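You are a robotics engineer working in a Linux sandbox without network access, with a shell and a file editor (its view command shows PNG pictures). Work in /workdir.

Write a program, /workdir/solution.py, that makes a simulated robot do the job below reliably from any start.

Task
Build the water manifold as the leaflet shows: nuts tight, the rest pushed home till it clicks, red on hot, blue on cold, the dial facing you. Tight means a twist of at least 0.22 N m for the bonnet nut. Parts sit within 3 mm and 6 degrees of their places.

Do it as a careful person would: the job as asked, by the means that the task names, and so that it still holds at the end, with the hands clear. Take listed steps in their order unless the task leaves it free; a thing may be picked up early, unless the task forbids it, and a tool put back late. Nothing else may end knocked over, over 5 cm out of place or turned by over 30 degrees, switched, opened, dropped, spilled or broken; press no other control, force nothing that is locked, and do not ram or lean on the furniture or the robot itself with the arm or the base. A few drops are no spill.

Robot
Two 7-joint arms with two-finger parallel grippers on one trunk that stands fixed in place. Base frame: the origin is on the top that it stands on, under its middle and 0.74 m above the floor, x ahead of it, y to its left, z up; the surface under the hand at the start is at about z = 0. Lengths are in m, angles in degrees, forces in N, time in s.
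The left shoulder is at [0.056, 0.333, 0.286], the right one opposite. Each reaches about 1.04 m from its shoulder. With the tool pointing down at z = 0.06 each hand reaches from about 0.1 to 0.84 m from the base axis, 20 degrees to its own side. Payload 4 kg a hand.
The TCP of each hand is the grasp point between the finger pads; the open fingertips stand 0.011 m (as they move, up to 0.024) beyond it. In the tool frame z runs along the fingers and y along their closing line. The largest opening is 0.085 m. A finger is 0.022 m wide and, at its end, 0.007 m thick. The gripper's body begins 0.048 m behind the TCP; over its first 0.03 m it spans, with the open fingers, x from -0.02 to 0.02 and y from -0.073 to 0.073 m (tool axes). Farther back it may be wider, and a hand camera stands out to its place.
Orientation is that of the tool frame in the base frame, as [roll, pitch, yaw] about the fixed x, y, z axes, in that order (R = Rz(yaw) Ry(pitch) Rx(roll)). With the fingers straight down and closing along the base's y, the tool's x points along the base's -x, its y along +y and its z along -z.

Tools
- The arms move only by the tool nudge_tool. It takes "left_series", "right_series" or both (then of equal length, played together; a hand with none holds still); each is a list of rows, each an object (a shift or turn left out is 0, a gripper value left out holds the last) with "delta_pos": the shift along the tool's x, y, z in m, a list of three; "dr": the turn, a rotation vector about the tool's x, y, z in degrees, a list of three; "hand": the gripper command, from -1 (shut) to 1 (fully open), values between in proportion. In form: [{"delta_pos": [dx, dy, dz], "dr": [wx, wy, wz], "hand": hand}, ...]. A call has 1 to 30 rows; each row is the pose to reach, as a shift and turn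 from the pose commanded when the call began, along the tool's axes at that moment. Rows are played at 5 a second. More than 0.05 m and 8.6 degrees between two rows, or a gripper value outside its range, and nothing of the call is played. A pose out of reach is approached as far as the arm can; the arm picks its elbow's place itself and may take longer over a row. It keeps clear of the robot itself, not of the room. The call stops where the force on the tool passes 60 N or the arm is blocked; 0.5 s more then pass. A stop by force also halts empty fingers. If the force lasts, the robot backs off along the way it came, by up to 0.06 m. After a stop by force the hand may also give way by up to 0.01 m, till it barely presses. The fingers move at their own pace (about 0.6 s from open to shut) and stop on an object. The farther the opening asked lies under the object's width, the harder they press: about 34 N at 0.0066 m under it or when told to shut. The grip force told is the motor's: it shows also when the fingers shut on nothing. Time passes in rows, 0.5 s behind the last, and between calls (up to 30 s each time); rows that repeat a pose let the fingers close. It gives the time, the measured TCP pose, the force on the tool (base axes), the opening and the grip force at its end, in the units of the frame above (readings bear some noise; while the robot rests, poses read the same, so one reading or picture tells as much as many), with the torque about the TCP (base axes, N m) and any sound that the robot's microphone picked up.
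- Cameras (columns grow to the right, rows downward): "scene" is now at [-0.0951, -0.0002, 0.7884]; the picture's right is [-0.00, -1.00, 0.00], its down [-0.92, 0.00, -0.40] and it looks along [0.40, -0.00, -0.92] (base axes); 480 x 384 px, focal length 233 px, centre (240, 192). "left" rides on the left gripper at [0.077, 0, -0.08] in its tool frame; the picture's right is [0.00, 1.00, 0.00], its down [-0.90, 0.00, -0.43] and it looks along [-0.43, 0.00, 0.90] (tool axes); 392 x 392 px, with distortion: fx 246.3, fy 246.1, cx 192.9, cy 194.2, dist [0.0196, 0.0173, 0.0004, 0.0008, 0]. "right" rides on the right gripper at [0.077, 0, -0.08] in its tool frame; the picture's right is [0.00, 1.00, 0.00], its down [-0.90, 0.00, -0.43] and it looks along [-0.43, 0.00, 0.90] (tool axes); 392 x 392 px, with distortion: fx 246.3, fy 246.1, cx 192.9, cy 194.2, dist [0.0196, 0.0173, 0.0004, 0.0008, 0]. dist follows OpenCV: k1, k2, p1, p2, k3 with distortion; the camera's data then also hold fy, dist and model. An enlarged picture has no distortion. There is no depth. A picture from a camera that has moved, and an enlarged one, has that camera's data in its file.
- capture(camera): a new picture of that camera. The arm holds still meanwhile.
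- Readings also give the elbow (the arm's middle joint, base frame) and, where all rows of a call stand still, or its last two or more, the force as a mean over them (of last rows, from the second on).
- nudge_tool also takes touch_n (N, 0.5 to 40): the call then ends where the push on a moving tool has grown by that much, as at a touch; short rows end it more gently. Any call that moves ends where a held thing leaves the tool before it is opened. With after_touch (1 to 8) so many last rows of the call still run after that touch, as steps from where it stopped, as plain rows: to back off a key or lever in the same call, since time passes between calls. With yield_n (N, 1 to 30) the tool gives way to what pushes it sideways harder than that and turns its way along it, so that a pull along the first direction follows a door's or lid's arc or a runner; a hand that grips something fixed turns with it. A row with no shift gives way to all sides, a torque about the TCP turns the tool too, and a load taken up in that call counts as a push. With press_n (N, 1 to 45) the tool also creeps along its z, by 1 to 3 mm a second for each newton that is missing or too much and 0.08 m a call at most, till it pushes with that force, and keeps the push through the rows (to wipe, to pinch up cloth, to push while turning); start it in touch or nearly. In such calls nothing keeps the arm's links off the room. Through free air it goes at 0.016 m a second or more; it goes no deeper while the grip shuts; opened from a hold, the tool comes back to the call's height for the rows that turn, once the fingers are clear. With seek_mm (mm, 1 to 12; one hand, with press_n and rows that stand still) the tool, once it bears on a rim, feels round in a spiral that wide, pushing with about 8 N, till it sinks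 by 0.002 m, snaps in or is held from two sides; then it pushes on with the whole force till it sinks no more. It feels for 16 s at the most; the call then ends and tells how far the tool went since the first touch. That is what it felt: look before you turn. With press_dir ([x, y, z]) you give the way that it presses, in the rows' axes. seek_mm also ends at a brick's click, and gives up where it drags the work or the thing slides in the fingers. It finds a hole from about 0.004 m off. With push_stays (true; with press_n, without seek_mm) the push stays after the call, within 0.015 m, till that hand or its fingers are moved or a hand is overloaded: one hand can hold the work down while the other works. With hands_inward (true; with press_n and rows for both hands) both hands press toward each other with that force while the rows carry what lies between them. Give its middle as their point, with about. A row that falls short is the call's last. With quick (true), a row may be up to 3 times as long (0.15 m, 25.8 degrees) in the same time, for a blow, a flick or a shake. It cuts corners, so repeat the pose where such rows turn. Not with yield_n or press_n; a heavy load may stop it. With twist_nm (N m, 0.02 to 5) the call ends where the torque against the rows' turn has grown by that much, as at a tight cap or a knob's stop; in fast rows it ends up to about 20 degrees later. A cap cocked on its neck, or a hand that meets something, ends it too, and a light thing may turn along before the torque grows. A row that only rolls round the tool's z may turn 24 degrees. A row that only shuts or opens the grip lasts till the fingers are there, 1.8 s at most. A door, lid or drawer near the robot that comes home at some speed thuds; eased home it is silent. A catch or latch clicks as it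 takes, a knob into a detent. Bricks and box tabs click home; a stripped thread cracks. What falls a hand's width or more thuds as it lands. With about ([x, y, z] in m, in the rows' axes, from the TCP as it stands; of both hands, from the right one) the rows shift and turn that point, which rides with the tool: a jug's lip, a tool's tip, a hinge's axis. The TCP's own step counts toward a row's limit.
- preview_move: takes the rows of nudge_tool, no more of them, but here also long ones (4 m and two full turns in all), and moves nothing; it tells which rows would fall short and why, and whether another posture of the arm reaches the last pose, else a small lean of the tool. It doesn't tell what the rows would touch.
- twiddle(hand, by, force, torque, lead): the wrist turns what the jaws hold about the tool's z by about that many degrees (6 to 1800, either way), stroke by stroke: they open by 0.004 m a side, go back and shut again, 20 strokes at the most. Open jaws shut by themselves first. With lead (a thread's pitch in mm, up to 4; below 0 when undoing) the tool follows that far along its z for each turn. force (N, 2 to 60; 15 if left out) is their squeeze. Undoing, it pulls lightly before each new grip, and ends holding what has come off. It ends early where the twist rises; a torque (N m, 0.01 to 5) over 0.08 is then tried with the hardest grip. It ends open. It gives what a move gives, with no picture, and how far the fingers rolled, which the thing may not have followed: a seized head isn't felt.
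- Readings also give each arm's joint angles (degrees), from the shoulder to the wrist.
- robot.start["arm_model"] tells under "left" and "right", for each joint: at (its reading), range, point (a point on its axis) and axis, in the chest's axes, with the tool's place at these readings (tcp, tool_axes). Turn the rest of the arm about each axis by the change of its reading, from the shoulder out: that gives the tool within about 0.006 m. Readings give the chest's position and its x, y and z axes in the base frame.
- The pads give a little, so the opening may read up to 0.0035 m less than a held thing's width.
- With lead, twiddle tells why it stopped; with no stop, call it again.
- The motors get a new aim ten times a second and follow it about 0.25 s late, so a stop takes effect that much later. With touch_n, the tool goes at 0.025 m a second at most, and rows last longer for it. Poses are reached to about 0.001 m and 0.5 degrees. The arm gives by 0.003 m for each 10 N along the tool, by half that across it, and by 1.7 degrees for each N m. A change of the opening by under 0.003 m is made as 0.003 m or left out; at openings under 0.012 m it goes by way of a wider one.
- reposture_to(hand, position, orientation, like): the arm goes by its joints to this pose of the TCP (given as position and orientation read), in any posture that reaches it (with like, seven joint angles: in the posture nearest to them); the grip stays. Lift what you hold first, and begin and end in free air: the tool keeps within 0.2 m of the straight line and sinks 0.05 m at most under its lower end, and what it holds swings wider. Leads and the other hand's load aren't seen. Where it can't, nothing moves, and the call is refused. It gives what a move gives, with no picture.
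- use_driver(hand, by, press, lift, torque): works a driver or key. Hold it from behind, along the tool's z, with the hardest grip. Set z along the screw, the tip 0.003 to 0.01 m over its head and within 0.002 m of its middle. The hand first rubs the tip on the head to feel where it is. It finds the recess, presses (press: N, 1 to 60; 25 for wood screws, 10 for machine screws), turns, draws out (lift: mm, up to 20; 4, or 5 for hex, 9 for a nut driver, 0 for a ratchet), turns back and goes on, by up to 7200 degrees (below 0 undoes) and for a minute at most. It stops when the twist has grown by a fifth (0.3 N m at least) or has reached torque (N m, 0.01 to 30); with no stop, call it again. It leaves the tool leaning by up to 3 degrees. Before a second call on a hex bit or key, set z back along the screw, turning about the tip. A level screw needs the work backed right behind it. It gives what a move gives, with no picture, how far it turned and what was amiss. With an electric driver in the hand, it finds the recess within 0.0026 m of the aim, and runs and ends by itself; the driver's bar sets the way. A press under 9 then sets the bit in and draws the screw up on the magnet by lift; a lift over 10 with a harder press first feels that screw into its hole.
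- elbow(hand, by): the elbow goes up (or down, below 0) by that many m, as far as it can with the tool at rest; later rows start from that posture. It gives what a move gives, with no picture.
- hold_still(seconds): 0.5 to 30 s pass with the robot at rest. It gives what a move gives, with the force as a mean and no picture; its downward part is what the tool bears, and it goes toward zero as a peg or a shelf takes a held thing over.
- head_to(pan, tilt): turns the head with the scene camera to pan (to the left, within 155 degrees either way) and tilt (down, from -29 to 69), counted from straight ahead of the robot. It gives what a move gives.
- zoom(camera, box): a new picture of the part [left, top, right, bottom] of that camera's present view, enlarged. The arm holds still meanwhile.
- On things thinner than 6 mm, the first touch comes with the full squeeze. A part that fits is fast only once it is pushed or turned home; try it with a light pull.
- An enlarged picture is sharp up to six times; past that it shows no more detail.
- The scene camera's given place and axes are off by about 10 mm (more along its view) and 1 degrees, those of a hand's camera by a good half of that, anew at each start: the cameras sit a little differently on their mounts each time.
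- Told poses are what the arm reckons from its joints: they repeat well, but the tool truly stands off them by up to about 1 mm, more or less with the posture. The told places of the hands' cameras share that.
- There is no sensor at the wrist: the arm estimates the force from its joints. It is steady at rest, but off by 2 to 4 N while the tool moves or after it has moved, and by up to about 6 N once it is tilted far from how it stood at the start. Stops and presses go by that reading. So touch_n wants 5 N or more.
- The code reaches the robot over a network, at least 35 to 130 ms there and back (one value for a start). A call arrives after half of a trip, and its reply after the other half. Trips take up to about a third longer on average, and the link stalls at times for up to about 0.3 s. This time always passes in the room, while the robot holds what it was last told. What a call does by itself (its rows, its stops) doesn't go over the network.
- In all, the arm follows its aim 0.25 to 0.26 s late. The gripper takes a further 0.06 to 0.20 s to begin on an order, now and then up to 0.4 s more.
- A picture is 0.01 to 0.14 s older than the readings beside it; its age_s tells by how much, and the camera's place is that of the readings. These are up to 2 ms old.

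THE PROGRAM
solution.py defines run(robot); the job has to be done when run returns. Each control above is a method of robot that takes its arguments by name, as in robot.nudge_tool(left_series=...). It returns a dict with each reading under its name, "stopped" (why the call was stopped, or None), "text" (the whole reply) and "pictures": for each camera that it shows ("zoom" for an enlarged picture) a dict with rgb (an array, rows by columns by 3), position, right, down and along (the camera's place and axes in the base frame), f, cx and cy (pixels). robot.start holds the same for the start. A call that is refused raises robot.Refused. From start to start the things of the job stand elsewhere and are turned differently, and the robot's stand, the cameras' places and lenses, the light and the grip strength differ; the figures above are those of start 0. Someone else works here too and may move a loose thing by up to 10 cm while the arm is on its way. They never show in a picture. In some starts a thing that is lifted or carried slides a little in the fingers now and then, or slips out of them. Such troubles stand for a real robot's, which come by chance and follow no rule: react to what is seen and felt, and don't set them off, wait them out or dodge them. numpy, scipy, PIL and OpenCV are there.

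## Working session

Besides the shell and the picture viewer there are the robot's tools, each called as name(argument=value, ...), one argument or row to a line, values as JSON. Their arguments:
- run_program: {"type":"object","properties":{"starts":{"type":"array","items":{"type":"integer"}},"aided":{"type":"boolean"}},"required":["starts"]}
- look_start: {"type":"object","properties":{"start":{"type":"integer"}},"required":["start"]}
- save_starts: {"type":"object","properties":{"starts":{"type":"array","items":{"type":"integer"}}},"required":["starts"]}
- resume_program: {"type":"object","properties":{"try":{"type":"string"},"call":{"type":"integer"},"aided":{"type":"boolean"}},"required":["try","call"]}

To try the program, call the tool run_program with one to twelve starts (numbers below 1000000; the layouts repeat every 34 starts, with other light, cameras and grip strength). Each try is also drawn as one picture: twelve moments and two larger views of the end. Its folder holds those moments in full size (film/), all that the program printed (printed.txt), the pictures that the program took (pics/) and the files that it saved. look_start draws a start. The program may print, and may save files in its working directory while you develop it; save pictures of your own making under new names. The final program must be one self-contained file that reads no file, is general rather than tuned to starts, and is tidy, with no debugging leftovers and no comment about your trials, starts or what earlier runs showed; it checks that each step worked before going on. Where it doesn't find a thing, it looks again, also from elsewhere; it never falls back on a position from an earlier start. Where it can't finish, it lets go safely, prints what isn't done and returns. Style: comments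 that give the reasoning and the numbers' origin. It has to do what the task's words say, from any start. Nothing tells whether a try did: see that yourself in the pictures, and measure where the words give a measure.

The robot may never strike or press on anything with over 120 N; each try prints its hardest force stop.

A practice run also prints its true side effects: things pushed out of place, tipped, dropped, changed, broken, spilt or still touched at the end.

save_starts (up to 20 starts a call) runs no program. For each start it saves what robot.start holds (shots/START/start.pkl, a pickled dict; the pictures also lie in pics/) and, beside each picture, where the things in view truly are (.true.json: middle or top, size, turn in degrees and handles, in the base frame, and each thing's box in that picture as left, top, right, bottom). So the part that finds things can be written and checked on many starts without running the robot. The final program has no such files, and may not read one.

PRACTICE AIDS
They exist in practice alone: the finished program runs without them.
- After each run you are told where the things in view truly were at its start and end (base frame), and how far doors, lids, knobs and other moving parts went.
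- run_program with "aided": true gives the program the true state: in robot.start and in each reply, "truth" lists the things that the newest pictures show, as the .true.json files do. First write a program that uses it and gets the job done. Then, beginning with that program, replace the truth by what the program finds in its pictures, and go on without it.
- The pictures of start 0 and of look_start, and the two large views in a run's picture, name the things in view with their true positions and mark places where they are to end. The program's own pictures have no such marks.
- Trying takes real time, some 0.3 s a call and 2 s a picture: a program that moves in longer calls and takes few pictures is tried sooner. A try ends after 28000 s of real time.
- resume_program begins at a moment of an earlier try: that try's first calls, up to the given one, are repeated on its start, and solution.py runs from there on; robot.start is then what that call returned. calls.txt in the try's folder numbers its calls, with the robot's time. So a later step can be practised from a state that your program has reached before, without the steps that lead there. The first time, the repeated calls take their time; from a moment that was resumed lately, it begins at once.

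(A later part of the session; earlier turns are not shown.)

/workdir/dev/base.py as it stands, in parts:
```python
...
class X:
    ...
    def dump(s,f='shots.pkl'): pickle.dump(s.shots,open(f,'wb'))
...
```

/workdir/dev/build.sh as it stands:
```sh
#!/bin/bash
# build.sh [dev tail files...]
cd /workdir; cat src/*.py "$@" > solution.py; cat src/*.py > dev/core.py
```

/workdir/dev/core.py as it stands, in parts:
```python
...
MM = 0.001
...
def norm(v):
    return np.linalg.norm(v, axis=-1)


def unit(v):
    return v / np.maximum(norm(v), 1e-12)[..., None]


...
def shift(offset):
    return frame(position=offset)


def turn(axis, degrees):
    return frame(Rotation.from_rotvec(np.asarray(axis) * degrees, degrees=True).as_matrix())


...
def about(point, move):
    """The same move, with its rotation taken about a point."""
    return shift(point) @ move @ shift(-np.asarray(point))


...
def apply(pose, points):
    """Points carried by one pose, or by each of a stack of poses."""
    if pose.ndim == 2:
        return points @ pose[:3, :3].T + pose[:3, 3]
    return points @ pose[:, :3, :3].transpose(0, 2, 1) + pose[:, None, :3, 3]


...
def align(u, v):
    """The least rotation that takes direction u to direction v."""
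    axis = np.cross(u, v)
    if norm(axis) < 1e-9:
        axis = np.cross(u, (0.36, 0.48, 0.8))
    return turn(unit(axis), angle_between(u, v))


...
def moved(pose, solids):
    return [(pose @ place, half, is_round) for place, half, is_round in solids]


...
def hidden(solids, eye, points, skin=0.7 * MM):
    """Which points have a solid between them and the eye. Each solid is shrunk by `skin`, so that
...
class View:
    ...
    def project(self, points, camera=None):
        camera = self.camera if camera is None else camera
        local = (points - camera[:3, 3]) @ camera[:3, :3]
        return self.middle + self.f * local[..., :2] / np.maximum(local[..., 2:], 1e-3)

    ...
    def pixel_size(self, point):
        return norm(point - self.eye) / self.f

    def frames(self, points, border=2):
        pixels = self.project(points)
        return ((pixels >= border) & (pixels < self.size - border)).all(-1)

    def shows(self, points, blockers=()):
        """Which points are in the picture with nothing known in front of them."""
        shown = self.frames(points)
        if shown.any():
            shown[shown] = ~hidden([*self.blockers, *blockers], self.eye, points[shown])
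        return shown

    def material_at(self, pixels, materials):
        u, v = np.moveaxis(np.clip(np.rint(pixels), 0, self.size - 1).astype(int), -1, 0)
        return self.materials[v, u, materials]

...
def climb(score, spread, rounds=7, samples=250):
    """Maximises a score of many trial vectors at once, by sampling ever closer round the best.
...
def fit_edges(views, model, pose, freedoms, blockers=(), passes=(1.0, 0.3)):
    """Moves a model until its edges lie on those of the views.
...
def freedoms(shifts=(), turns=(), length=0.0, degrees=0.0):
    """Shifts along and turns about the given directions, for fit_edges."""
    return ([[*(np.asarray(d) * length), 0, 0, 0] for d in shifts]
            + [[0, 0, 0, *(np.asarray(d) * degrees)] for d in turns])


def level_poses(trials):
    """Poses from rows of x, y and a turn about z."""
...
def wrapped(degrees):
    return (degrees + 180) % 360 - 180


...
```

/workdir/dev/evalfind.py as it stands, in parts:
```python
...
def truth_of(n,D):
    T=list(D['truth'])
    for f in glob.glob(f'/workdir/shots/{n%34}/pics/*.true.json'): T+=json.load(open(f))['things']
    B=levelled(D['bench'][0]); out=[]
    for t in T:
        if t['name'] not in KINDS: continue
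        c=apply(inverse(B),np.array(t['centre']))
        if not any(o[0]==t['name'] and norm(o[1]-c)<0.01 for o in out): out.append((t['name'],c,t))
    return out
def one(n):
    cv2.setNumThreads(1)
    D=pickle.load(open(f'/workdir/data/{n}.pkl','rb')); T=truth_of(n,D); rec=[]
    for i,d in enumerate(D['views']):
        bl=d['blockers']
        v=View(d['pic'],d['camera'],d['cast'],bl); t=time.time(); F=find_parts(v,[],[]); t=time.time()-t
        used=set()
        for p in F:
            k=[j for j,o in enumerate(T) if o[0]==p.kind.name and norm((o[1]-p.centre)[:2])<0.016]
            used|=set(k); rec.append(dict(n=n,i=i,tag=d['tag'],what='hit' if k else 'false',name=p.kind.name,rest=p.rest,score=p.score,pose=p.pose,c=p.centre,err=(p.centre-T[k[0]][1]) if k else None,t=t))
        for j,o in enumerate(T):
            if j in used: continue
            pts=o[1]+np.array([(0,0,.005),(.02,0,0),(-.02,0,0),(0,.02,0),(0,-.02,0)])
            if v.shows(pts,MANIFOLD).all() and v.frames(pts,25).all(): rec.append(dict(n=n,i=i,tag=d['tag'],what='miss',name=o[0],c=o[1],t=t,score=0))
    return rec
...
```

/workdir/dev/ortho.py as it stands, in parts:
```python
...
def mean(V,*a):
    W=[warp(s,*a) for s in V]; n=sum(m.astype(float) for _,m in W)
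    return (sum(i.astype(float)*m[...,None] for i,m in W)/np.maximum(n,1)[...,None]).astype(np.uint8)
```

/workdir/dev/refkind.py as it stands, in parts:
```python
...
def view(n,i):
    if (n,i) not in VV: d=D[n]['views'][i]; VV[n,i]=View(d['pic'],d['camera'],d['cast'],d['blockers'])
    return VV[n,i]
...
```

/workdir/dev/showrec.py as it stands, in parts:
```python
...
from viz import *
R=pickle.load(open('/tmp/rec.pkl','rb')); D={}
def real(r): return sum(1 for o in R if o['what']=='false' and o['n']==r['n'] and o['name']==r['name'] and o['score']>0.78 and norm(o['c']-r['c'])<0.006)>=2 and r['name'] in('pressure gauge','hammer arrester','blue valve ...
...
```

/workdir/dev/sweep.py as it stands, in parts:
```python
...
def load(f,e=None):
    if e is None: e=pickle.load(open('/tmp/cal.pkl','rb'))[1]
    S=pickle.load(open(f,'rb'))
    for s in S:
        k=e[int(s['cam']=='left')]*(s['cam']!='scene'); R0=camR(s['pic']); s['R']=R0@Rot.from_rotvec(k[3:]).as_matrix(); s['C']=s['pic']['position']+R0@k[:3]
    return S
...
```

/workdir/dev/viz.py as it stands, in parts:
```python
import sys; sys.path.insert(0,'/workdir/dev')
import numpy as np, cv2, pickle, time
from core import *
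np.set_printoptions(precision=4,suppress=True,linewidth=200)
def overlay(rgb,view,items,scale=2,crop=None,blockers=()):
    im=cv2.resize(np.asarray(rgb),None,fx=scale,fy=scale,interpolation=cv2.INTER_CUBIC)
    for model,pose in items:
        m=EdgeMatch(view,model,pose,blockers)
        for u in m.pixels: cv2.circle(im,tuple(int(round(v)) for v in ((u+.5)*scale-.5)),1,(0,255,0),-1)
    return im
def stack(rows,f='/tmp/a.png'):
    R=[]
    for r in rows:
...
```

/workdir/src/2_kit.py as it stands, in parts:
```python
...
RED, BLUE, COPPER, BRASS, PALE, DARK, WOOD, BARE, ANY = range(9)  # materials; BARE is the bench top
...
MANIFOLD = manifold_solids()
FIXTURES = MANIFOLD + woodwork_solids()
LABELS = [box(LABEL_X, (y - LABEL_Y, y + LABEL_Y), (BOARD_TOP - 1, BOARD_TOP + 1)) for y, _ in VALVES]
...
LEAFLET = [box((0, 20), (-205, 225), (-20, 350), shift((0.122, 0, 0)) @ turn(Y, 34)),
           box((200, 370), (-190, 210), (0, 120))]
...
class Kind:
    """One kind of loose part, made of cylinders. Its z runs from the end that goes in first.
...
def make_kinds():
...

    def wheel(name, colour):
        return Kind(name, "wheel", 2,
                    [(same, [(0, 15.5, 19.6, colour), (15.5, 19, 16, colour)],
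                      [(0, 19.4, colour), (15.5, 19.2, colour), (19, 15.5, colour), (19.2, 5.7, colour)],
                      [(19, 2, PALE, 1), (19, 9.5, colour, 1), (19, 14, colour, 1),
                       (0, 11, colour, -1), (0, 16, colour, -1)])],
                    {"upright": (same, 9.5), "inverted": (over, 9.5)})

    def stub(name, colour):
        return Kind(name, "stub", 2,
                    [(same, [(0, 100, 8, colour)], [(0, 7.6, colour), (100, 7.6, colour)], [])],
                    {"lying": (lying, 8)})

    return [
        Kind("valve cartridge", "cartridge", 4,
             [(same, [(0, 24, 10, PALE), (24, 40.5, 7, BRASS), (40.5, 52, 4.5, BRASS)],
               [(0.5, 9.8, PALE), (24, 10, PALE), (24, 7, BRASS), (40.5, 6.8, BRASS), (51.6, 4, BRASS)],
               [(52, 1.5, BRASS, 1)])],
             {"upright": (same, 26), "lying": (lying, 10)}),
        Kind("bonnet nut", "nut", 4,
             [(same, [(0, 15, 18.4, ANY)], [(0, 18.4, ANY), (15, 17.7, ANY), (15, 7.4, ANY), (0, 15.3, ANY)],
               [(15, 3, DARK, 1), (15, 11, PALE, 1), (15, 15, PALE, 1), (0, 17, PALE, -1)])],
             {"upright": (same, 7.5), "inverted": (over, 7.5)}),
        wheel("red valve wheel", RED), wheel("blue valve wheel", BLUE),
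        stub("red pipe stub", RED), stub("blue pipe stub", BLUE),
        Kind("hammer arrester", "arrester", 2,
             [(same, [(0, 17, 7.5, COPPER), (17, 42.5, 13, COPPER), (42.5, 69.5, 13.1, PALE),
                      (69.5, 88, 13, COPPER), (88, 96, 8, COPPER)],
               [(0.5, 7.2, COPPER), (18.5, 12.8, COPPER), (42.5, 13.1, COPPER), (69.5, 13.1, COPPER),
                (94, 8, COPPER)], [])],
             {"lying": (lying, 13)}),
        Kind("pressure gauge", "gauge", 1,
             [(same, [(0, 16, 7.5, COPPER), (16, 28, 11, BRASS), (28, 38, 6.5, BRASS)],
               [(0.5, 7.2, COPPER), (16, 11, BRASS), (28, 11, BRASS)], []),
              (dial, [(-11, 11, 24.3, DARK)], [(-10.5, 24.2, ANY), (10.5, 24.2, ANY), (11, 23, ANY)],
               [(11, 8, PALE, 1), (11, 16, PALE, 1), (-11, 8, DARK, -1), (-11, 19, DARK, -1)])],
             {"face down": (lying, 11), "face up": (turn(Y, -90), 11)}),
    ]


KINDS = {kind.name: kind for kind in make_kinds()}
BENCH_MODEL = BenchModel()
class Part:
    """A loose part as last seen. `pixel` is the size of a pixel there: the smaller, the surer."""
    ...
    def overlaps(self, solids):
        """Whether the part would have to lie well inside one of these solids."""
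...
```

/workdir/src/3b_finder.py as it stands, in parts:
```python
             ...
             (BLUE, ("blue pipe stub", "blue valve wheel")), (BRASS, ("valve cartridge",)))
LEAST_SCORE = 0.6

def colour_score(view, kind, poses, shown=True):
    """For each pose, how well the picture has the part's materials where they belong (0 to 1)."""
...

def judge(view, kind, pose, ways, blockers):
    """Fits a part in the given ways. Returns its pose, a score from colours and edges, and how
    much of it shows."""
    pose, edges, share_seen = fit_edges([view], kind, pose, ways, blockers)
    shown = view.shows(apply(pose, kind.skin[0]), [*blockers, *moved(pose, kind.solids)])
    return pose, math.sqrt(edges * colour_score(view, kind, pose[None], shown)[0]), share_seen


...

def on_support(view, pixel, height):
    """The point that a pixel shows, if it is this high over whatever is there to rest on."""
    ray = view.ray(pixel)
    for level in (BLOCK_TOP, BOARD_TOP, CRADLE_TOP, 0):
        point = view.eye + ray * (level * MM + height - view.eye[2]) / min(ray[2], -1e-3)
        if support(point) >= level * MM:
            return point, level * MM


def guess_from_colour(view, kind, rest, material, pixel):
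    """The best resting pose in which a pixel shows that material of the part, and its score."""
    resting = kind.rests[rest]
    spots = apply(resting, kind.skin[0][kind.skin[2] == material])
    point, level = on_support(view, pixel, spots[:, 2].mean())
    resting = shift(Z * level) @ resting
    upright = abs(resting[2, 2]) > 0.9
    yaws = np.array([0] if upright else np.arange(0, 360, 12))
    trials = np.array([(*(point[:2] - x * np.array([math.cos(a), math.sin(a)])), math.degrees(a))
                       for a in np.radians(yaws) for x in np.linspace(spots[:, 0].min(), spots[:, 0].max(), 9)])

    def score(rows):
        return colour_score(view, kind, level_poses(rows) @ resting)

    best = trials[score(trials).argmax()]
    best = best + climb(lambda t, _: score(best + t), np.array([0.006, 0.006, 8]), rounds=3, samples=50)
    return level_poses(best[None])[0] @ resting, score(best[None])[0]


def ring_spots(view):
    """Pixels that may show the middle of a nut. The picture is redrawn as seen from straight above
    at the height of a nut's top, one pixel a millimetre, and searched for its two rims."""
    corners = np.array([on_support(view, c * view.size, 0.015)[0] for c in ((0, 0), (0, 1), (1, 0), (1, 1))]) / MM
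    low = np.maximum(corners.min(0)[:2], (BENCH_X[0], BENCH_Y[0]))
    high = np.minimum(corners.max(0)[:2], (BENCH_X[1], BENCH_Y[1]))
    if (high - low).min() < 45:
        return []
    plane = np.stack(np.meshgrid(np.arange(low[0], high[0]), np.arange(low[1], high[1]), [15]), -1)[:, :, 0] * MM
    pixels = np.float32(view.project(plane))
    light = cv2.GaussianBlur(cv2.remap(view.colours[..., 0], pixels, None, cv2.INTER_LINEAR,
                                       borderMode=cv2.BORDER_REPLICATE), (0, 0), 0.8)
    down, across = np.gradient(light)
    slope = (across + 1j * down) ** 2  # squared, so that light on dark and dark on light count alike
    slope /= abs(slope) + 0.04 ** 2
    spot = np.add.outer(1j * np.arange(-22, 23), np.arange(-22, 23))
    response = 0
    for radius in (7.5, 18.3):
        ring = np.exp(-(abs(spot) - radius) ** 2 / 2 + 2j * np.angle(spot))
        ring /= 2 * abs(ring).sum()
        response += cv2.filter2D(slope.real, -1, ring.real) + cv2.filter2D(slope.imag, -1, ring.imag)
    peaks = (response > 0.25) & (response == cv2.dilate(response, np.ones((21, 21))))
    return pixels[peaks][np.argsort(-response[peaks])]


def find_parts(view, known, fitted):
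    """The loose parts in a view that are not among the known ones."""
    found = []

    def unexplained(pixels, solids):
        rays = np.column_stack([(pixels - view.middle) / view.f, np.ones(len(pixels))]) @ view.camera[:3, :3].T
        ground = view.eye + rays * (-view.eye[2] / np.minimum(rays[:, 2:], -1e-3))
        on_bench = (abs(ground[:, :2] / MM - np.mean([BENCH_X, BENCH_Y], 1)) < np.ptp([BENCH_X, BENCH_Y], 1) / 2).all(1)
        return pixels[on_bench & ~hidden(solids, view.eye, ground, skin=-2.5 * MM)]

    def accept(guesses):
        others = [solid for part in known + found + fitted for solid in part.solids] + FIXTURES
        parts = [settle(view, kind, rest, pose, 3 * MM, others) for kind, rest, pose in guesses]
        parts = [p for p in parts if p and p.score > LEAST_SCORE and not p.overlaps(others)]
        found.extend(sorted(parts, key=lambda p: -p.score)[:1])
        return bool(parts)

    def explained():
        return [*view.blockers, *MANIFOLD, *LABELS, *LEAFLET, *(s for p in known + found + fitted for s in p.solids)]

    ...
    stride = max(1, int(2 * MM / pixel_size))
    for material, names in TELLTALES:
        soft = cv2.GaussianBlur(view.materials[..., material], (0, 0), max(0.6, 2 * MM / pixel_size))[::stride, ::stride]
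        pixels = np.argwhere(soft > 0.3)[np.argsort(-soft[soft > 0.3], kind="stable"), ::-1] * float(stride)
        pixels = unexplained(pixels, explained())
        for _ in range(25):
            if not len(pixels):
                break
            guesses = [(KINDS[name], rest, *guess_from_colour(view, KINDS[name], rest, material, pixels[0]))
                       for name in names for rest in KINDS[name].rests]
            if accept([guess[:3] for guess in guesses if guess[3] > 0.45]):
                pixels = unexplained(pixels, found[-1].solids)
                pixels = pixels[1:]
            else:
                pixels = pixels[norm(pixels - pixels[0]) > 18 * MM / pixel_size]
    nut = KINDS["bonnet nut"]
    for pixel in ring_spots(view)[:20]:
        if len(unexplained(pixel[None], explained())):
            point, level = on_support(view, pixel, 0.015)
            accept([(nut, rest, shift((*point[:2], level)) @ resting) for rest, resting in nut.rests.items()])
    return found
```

```bash
cd /workdir; python3 - <<'E'
s=open('src/2_kit.py').read()
a=s.index("    def wheel(name, colour):"); b=s.index("KINDS = {kind.name")
s=s[:a]+'''    def wheel(name, colour):
        return Kind(name, "wheel", 2,
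                    [(same, [(0, 15, 19.9, colour), (15, 19, 16, colour)],
                      [(0, 19.6, colour), (15, 19.9, colour), (19, 6.2, colour)],
                      [(19, 2.5, PALE, 1), (19, 9.5, colour, 1), (19, 14, colour, 1),
                       (0, 2.5, colour, -1), (0, 11, colour, -1), (0, 16, colour, -1)])],
                    {"upright": (same, 9.5), "inverted": (over, 9.5)})

    def stub(name, colour):
        return Kind(name, "stub", 2,
                    [(same, [(0, 100, 8, colour)], [(0, 7.8, colour), (100, 7.8, colour)], [])],
                    {"lying": (lying, 8)})

    return [
        Kind("valve cartridge", "cartridge", 4,
             [(same, [(0, 24, 10.1, PALE), (24, 40, 6.4, BRASS), (40, 52, 4.5, BRASS)],
               [(0.7, 10.1, PALE), (24, 10, PALE), (24, 6.4, BRASS), (40, 6.2, BRASS), (51.8, 4.1, BRASS)],
               [(52, 1.5, BRASS, 1)])],
             {"upright": (same, 26), "lying": (lying, 10)}),
        Kind("bonnet nut", "nut", 4,
             [(same, [(0, 15, 19, ANY)], [(0, 18.7, ANY), (14.4, 19.1, ANY), (15, 7.3, ANY), (0, 15.3, ANY)],
               [(15, 3, DARK, 1), (15, 11, PALE, 1), (15, 15, PALE, 1), (0, 17, PALE, -1)])],
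             {"upright": (same, 7.5), "inverted": (over, 7.5)}),
        wheel("red valve wheel", RED), wheel("blue valve wheel", BLUE),
        stub("red pipe stub", RED), stub("blue pipe stub", BLUE),
        Kind("hammer arrester", "arrester", 2,
             [(same, [(0, 17, 7.3, COPPER), (17, 42.8, 12.7, COPPER), (42.8, 69.6, 13, PALE),
                      (69.6, 87, 12.7, COPPER), (87, 92.5, 10.8, COPPER), (92.5, 96, 7, COPPER)],
               [(0.2, 7, COPPER), (17.6, 12.4, COPPER), (42.8, 13, COPPER), (69.6, 13, COPPER),
                (95.8, 6.8, COPPER)], [])],
             {"lying": (lying, 13)}),
        Kind("pressure gauge", "gauge", 1,
             [(same, [(0, 17, 7.4, COPPER), (17, 29, 9.6, BRASS), (29, 38, 6.2, BRASS)],
               [(0.2, 7, COPPER), (17, 9.6, BRASS), (29, 9.6, BRASS)], []),
              (dial, [(-11, 11, 24.8, DARK)], [(-10.2, 24.8, ANY), (10.2, 24.8, ANY), (11, 23, ANY)],
               [(11, 8, PALE, 1), (11, 16, PALE, 1), (-11, 8, DARK, -1), (-11, 19, DARK, -1)])],
             {"face down": (lying, 11), "face up": (turn(Y, -90), 11)}),
    ]


'''+s[b:]
open('src/2_kit.py','w').write(s)

s=open('src/3b_finder.py').read()
a=s.index("def judge("); b=s.index("def on_support(")
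s=s[:a]+'''def colour_spill(view, kind, pose, others):
    """How much of a part's bright colours lies just outside its outline, against what lies inside.
    A wrong guess that covers only a piece of some part has much of it."""
    colours = np.intersect1d(kind.skin[2], (RED, BLUE, COPPER, BRASS))
    if not len(colours):
        return 0.0
    centre, solids = apply(pose, kind.centre), moved(pose, kind.solids)
    across = np.arange(-kind.radius - 0.01, kind.radius + 0.01, 1.5 * MM)
    plane = np.stack(np.meshgrid(across, across), -1).reshape(-1, 2) @ align(Z, centre - view.eye)[:3, :2].T
    behind = view.eye + (centre + plane - view.eye) * 1.5
    blur = MM + 1.5 * view.pixel_size(centre)
    inside = hidden(solids, view.eye, behind, skin=-blur)
    halo = hidden(solids, view.eye, behind, skin=-blur - 7 * MM) & ~inside
    halo[halo] = ~hidden(others, view.eye, behind[halo], skin=-blur)
    amount = view.material_at(view.project(behind)[:, None], colours).max(1) * view.frames(behind)
    return amount[halo].sum() / max(amount[inside].sum(), 1)


def judge(view, kind, pose, ways, others):
    """Fits a part in the given ways, with other parts' solids about. Returns its pose, a score from
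    its edges and colours, and how much of it shows."""
    blockers = FIXTURES + others
    pose, edges, share_seen = fit_edges([view], kind, pose, ways, blockers)
    shown = view.shows(apply(pose, kind.skin[0]), blockers + moved(pose, kind.solids))
    colours = colour_score(view, kind, pose[None], shown)[0]
    spill = colour_spill(view, kind, pose, MANIFOLD + LABELS + LEAFLET + others)
    return pose, edges * math.sqrt(colours) / (1 + spill), share_seen


def in_plain_view(view, kind, pose):
    """Whether a part there is wholly in the picture, and seen from within 60 degrees of above."""
    return view.frames(apply(pose, kind.hull)).all() and unit(view.eye - pose[:3, 3])[2] > 0.5


def settle(view, kind, rest, pose, doubt, others):
    """The resting part that fits best within `doubt` m of a pose, or None if too little shows."""
    ways = freedoms((X, Y), () if abs(pose[2, 2]) > 0.9 else (Z,), doubt, doubt / MM * 1.5)
    pose, score, share_seen = judge(view, kind, pose, ways, others)
    if share_seen > 0.5 and in_plain_view(view, kind, pose):
        return Part(kind, pose, rest, score, view.pixel_size(apply(pose, kind.centre)))
    return None


'''+s[b:]
a=s.index("def guess_from_colour("); b=s.index("def ring_spots(")
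s=s[:a]+'''def guesses_from_colour(view, kind, rest, material, pixel):
    """Resting poses in which a pixel shows that material of the part: the one that suits the
    colours best, and for a lying part the best one that points the other way."""
    resting = kind.rests[rest]
    spots = apply(resting, kind.skin[0][kind.skin[2] == material])
    point, level = on_support(view, pixel, spots[:, 2].mean())
    resting = shift(Z * level) @ resting
    yaws = np.array([0] if abs(resting[2, 2]) > 0.9 else np.arange(0, 360, 10))
    trials = np.array([(*(point[:2] - x * np.array([math.cos(a), math.sin(a)])), math.degrees(a))
                       for a in np.radians(yaws) for x in np.linspace(spots[:, 0].min(), spots[:, 0].max(), 15)])

    def score(rows):
        return colour_score(view, kind, level_poses(rows) @ resting)

    scores = score(trials)
    opposed = abs(wrapped(trials[:, 2] - trials[scores.argmax(), 2])) > 90
    for k in {scores.argmax(), (scores + opposed * (kind.family != "stub")).argmax()}:
        best = trials[k] + climb(lambda t, _: score(trials[k] + t), np.array([0.006, 0.006, 8]), rounds=3, samples=40)
        pose = level_poses(best[None])[0] @ resting
        if score(best[None])[0] > 0.45 and view.frames(apply(pose, kind.hull), border=-4).all():
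            yield kind, rest, pose


'''+s[b:]
s=s.replace("""        others = [solid for part in known + found + fitted for solid in part.solids] + FIXTURES
""","""        others = [solid for part in known + found for solid in part.solids]
""").replace("not p.overlaps(others)]","not p.overlaps(FIXTURES + others)]")
s=s.replace("def find_parts(view, known, fitted):","def find_parts(view, known):").replace("for p in known + found + fitted","for p in known + found")
s=s.replace("""            guesses = [(KINDS[name], rest, *guess_from_colour(view, KINDS[name], rest, material, pixels[0]))
                       for name in names for rest in KINDS[name].rests]
            if accept([guess[:3] for guess in guesses if guess[3] > 0.45]):
                pixels = unexplained(pixels, found[-1].solids)
                pixels = pixels[1:]
""","""            if accept([guess for name in names for rest in KINDS[name].rests
                       for guess in guesses_from_colour(view, KINDS[name], rest, material, pixels[0])]):
                pixels = unexplained(pixels[1:], found[-1].solids)
""")
s=s.replace("LEAST_SCORE = 0.6","LEAST_SCORE = 0.45")
s=s.replace("        return pixels[on_bench & ~hidden","        steep = unit(rays)[:, 2] < -0.48\n        return pixels[on_bench & steep & ~hidden")
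open('src/3b_finder.py','w').write(s)
s=open('dev/evalfind.py').read()
s=s.replace("find_parts(v,[],[])","find_parts(v,[])").replace("v.frames(pts,25).all()","v.frames(o[1]+np.array([(1,0,0),(-1,0,0),(0,1,0),(0,-1,0),(0,0,.6)])*KINDS[o[0]].radius,4).all() and unit(v.eye-o[1])[2]>0.55")
s=s.replace("    return out\n","""    for name,c in pickle.load(open('/workdir/dev/extra.pkl','rb')).get(n%34,[]):
        if not any(o[0]==name and norm(o[1]-c)<0.02 for o in out): out.append((name,c,None))
    return out
""",1).replace("<0.016]","<0.009]")
open('dev/evalfind.py','w').write(s)
import pickle,numpy as np
R=pickle.load(open('/tmp/rec.pkl','rb')); ex={}
for r in sorted(R,key=lambda r:(r['tag']!='survey',-r['score'])):
    if r['what']=='false' and r['name'] in('pressure gauge','hammer arrester','blue valve wheel') and r['score']>0.8 and not any(np.linalg.norm(c-r['c'])<0.04 for _,c in ex.get(r['n'],[])):
        if 'wheel' in r['name'] and -0.2<r['c'][0]<-0.07 and 0.21<abs(r['c'][1])<0.28: continue
        ex.setdefault(r['n'],[]).append((r['name'],r['c']))
pickle.dump(ex,open('dev/extra.pkl','wb'))
E
dev/build.sh; time python3 dev/evalfind.py;  python3 dev/showrec.py "r['what']=='false' and r['score']>0.55" 60
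```

```text
survey time 2.48
  valve cartridge   hit  31 miss   5 score [0.65 0.83] err [0.8 1.3 3.6] false [np.float32(0.74), np.float32(0.73), np.float32(0.64), np.float32(0.63), np.float32(0.61), np.float32(0.6), np.float32(0.6), np.float32(0.6)]
  bonnet nut        hit  41 miss   6 score [0.65 0.89] err [0.9 1.7 4.6] false [0.61, 0.57, 0.57, 0.52, 0.52, 0.51, 0.51, 0.5]
  red valve wheel   hit  21 miss   0 score [0.84 0.88] err [0.7 1.9 2. ] false []
  blue valve wheel  hit  15 miss   0 score [0.83 0.87] err [1.2 2.7 4.6] false []
  red pipe stub     hit  56 miss   0 score [0.91 0.93] err [0.8 1.4 1.6] false []
  blue pipe stub    hit  37 miss   0 score [0.84 0.88] err [0.9 1.2 2.1] false []
  hammer arrester   hit  20 miss   1 score [0.77 0.81] err [0.4 1.6 4.3] false [np.float32(0.78)]
  pressure gauge    hit   9 miss   0 score [0.74 0.8 ] err [0.3 0.9 1.3] false []
cal time 2.64
  valve cartridge   hit  72 miss  15 score [0.6  0.74] err [0.9 2.5 5.1] false [np.float32(0.67), np.float32(0.66), np.float32(0.66), np.float32(0.65), np.float32(0.64), np.float32(0.64), np.float32(0.64), np.float32(0.64)]
  bonnet nut        hit  95 miss  10 score [0.71 0.88] err [0.8 1.3 4.9] false [0.58, 0.58, 0.58, 0.56, 0.55, 0.55, 0.53, 0.53]
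  red valve wheel   hit  30 miss   2 score [0.77 0.86] err [1.1 2.8 3.9] false []
  blue valve wheel  hit  13 miss   0 score [0.69 0.87] err [1.2 2.  2.4] false []
  red pipe stub     hit  40 miss   2 score [0.82 0.88] err [1.5 2.1 5.4] false [np.float32(0.61)]
  blue pipe stub    hit   0 miss   0 score [0. 0.] err [0. 0. 0.] false []
  hammer arrester   hit  26 miss   0 score [0.51 0.76] err [0.7 1.3 1.8] false [np.float32(0.6), np.float32(0.59), np.float32(0.59), np.float32(0.59), np.float32(0.59), np.float32(0.59), np.float32(0.59), np.float32(0.59)]
  pressure gauge    hit  10 miss   0 score [0.64 0.73] err [1.2 1.7 2.1] false []
close time 0.89
  valve cartridge   hit  34 miss   1 score [0.53 0.75] err [0.8 1.6 3. ] false [np.float32(0.46)]
  bonnet nut        hit  34 miss   0 score [0.62 0.86] err [0.8 1.6 3.3] false []
  red valve wheel   hit  15 miss   1 score [0.8  0.86] err [0.8 2.4 4.1] false []
  blue valve wheel  hit  17 miss   0 score [0.71 0.82] err [0.7 1.9 2.5] false []
  red pipe stub     hit  23 miss   2 score [0.76 0.86] err [1.2 3.7 7.2] false [np.float32(0.67), np.float32(0.63), np.float32(0.52)]
  blue pipe stub    hit  23 miss   3 score [0.64 0.8 ] err [1.  2.6 7.5] false [np.float32(0.73), np.float32(0.64), np.float32(0.59), np.float32(0.58)]
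  hammer arrester   hit  14 miss   1 score [0.57 0.75] err [1.2 2.6 2.9] false []
  pressure gauge    hit   0 miss   0 score [0. 0.] err [0. 0. 0.] false [np.float32(0.77)]
88
real	3m27.281s
user	6m29.769s
sys	0m1.739s
```

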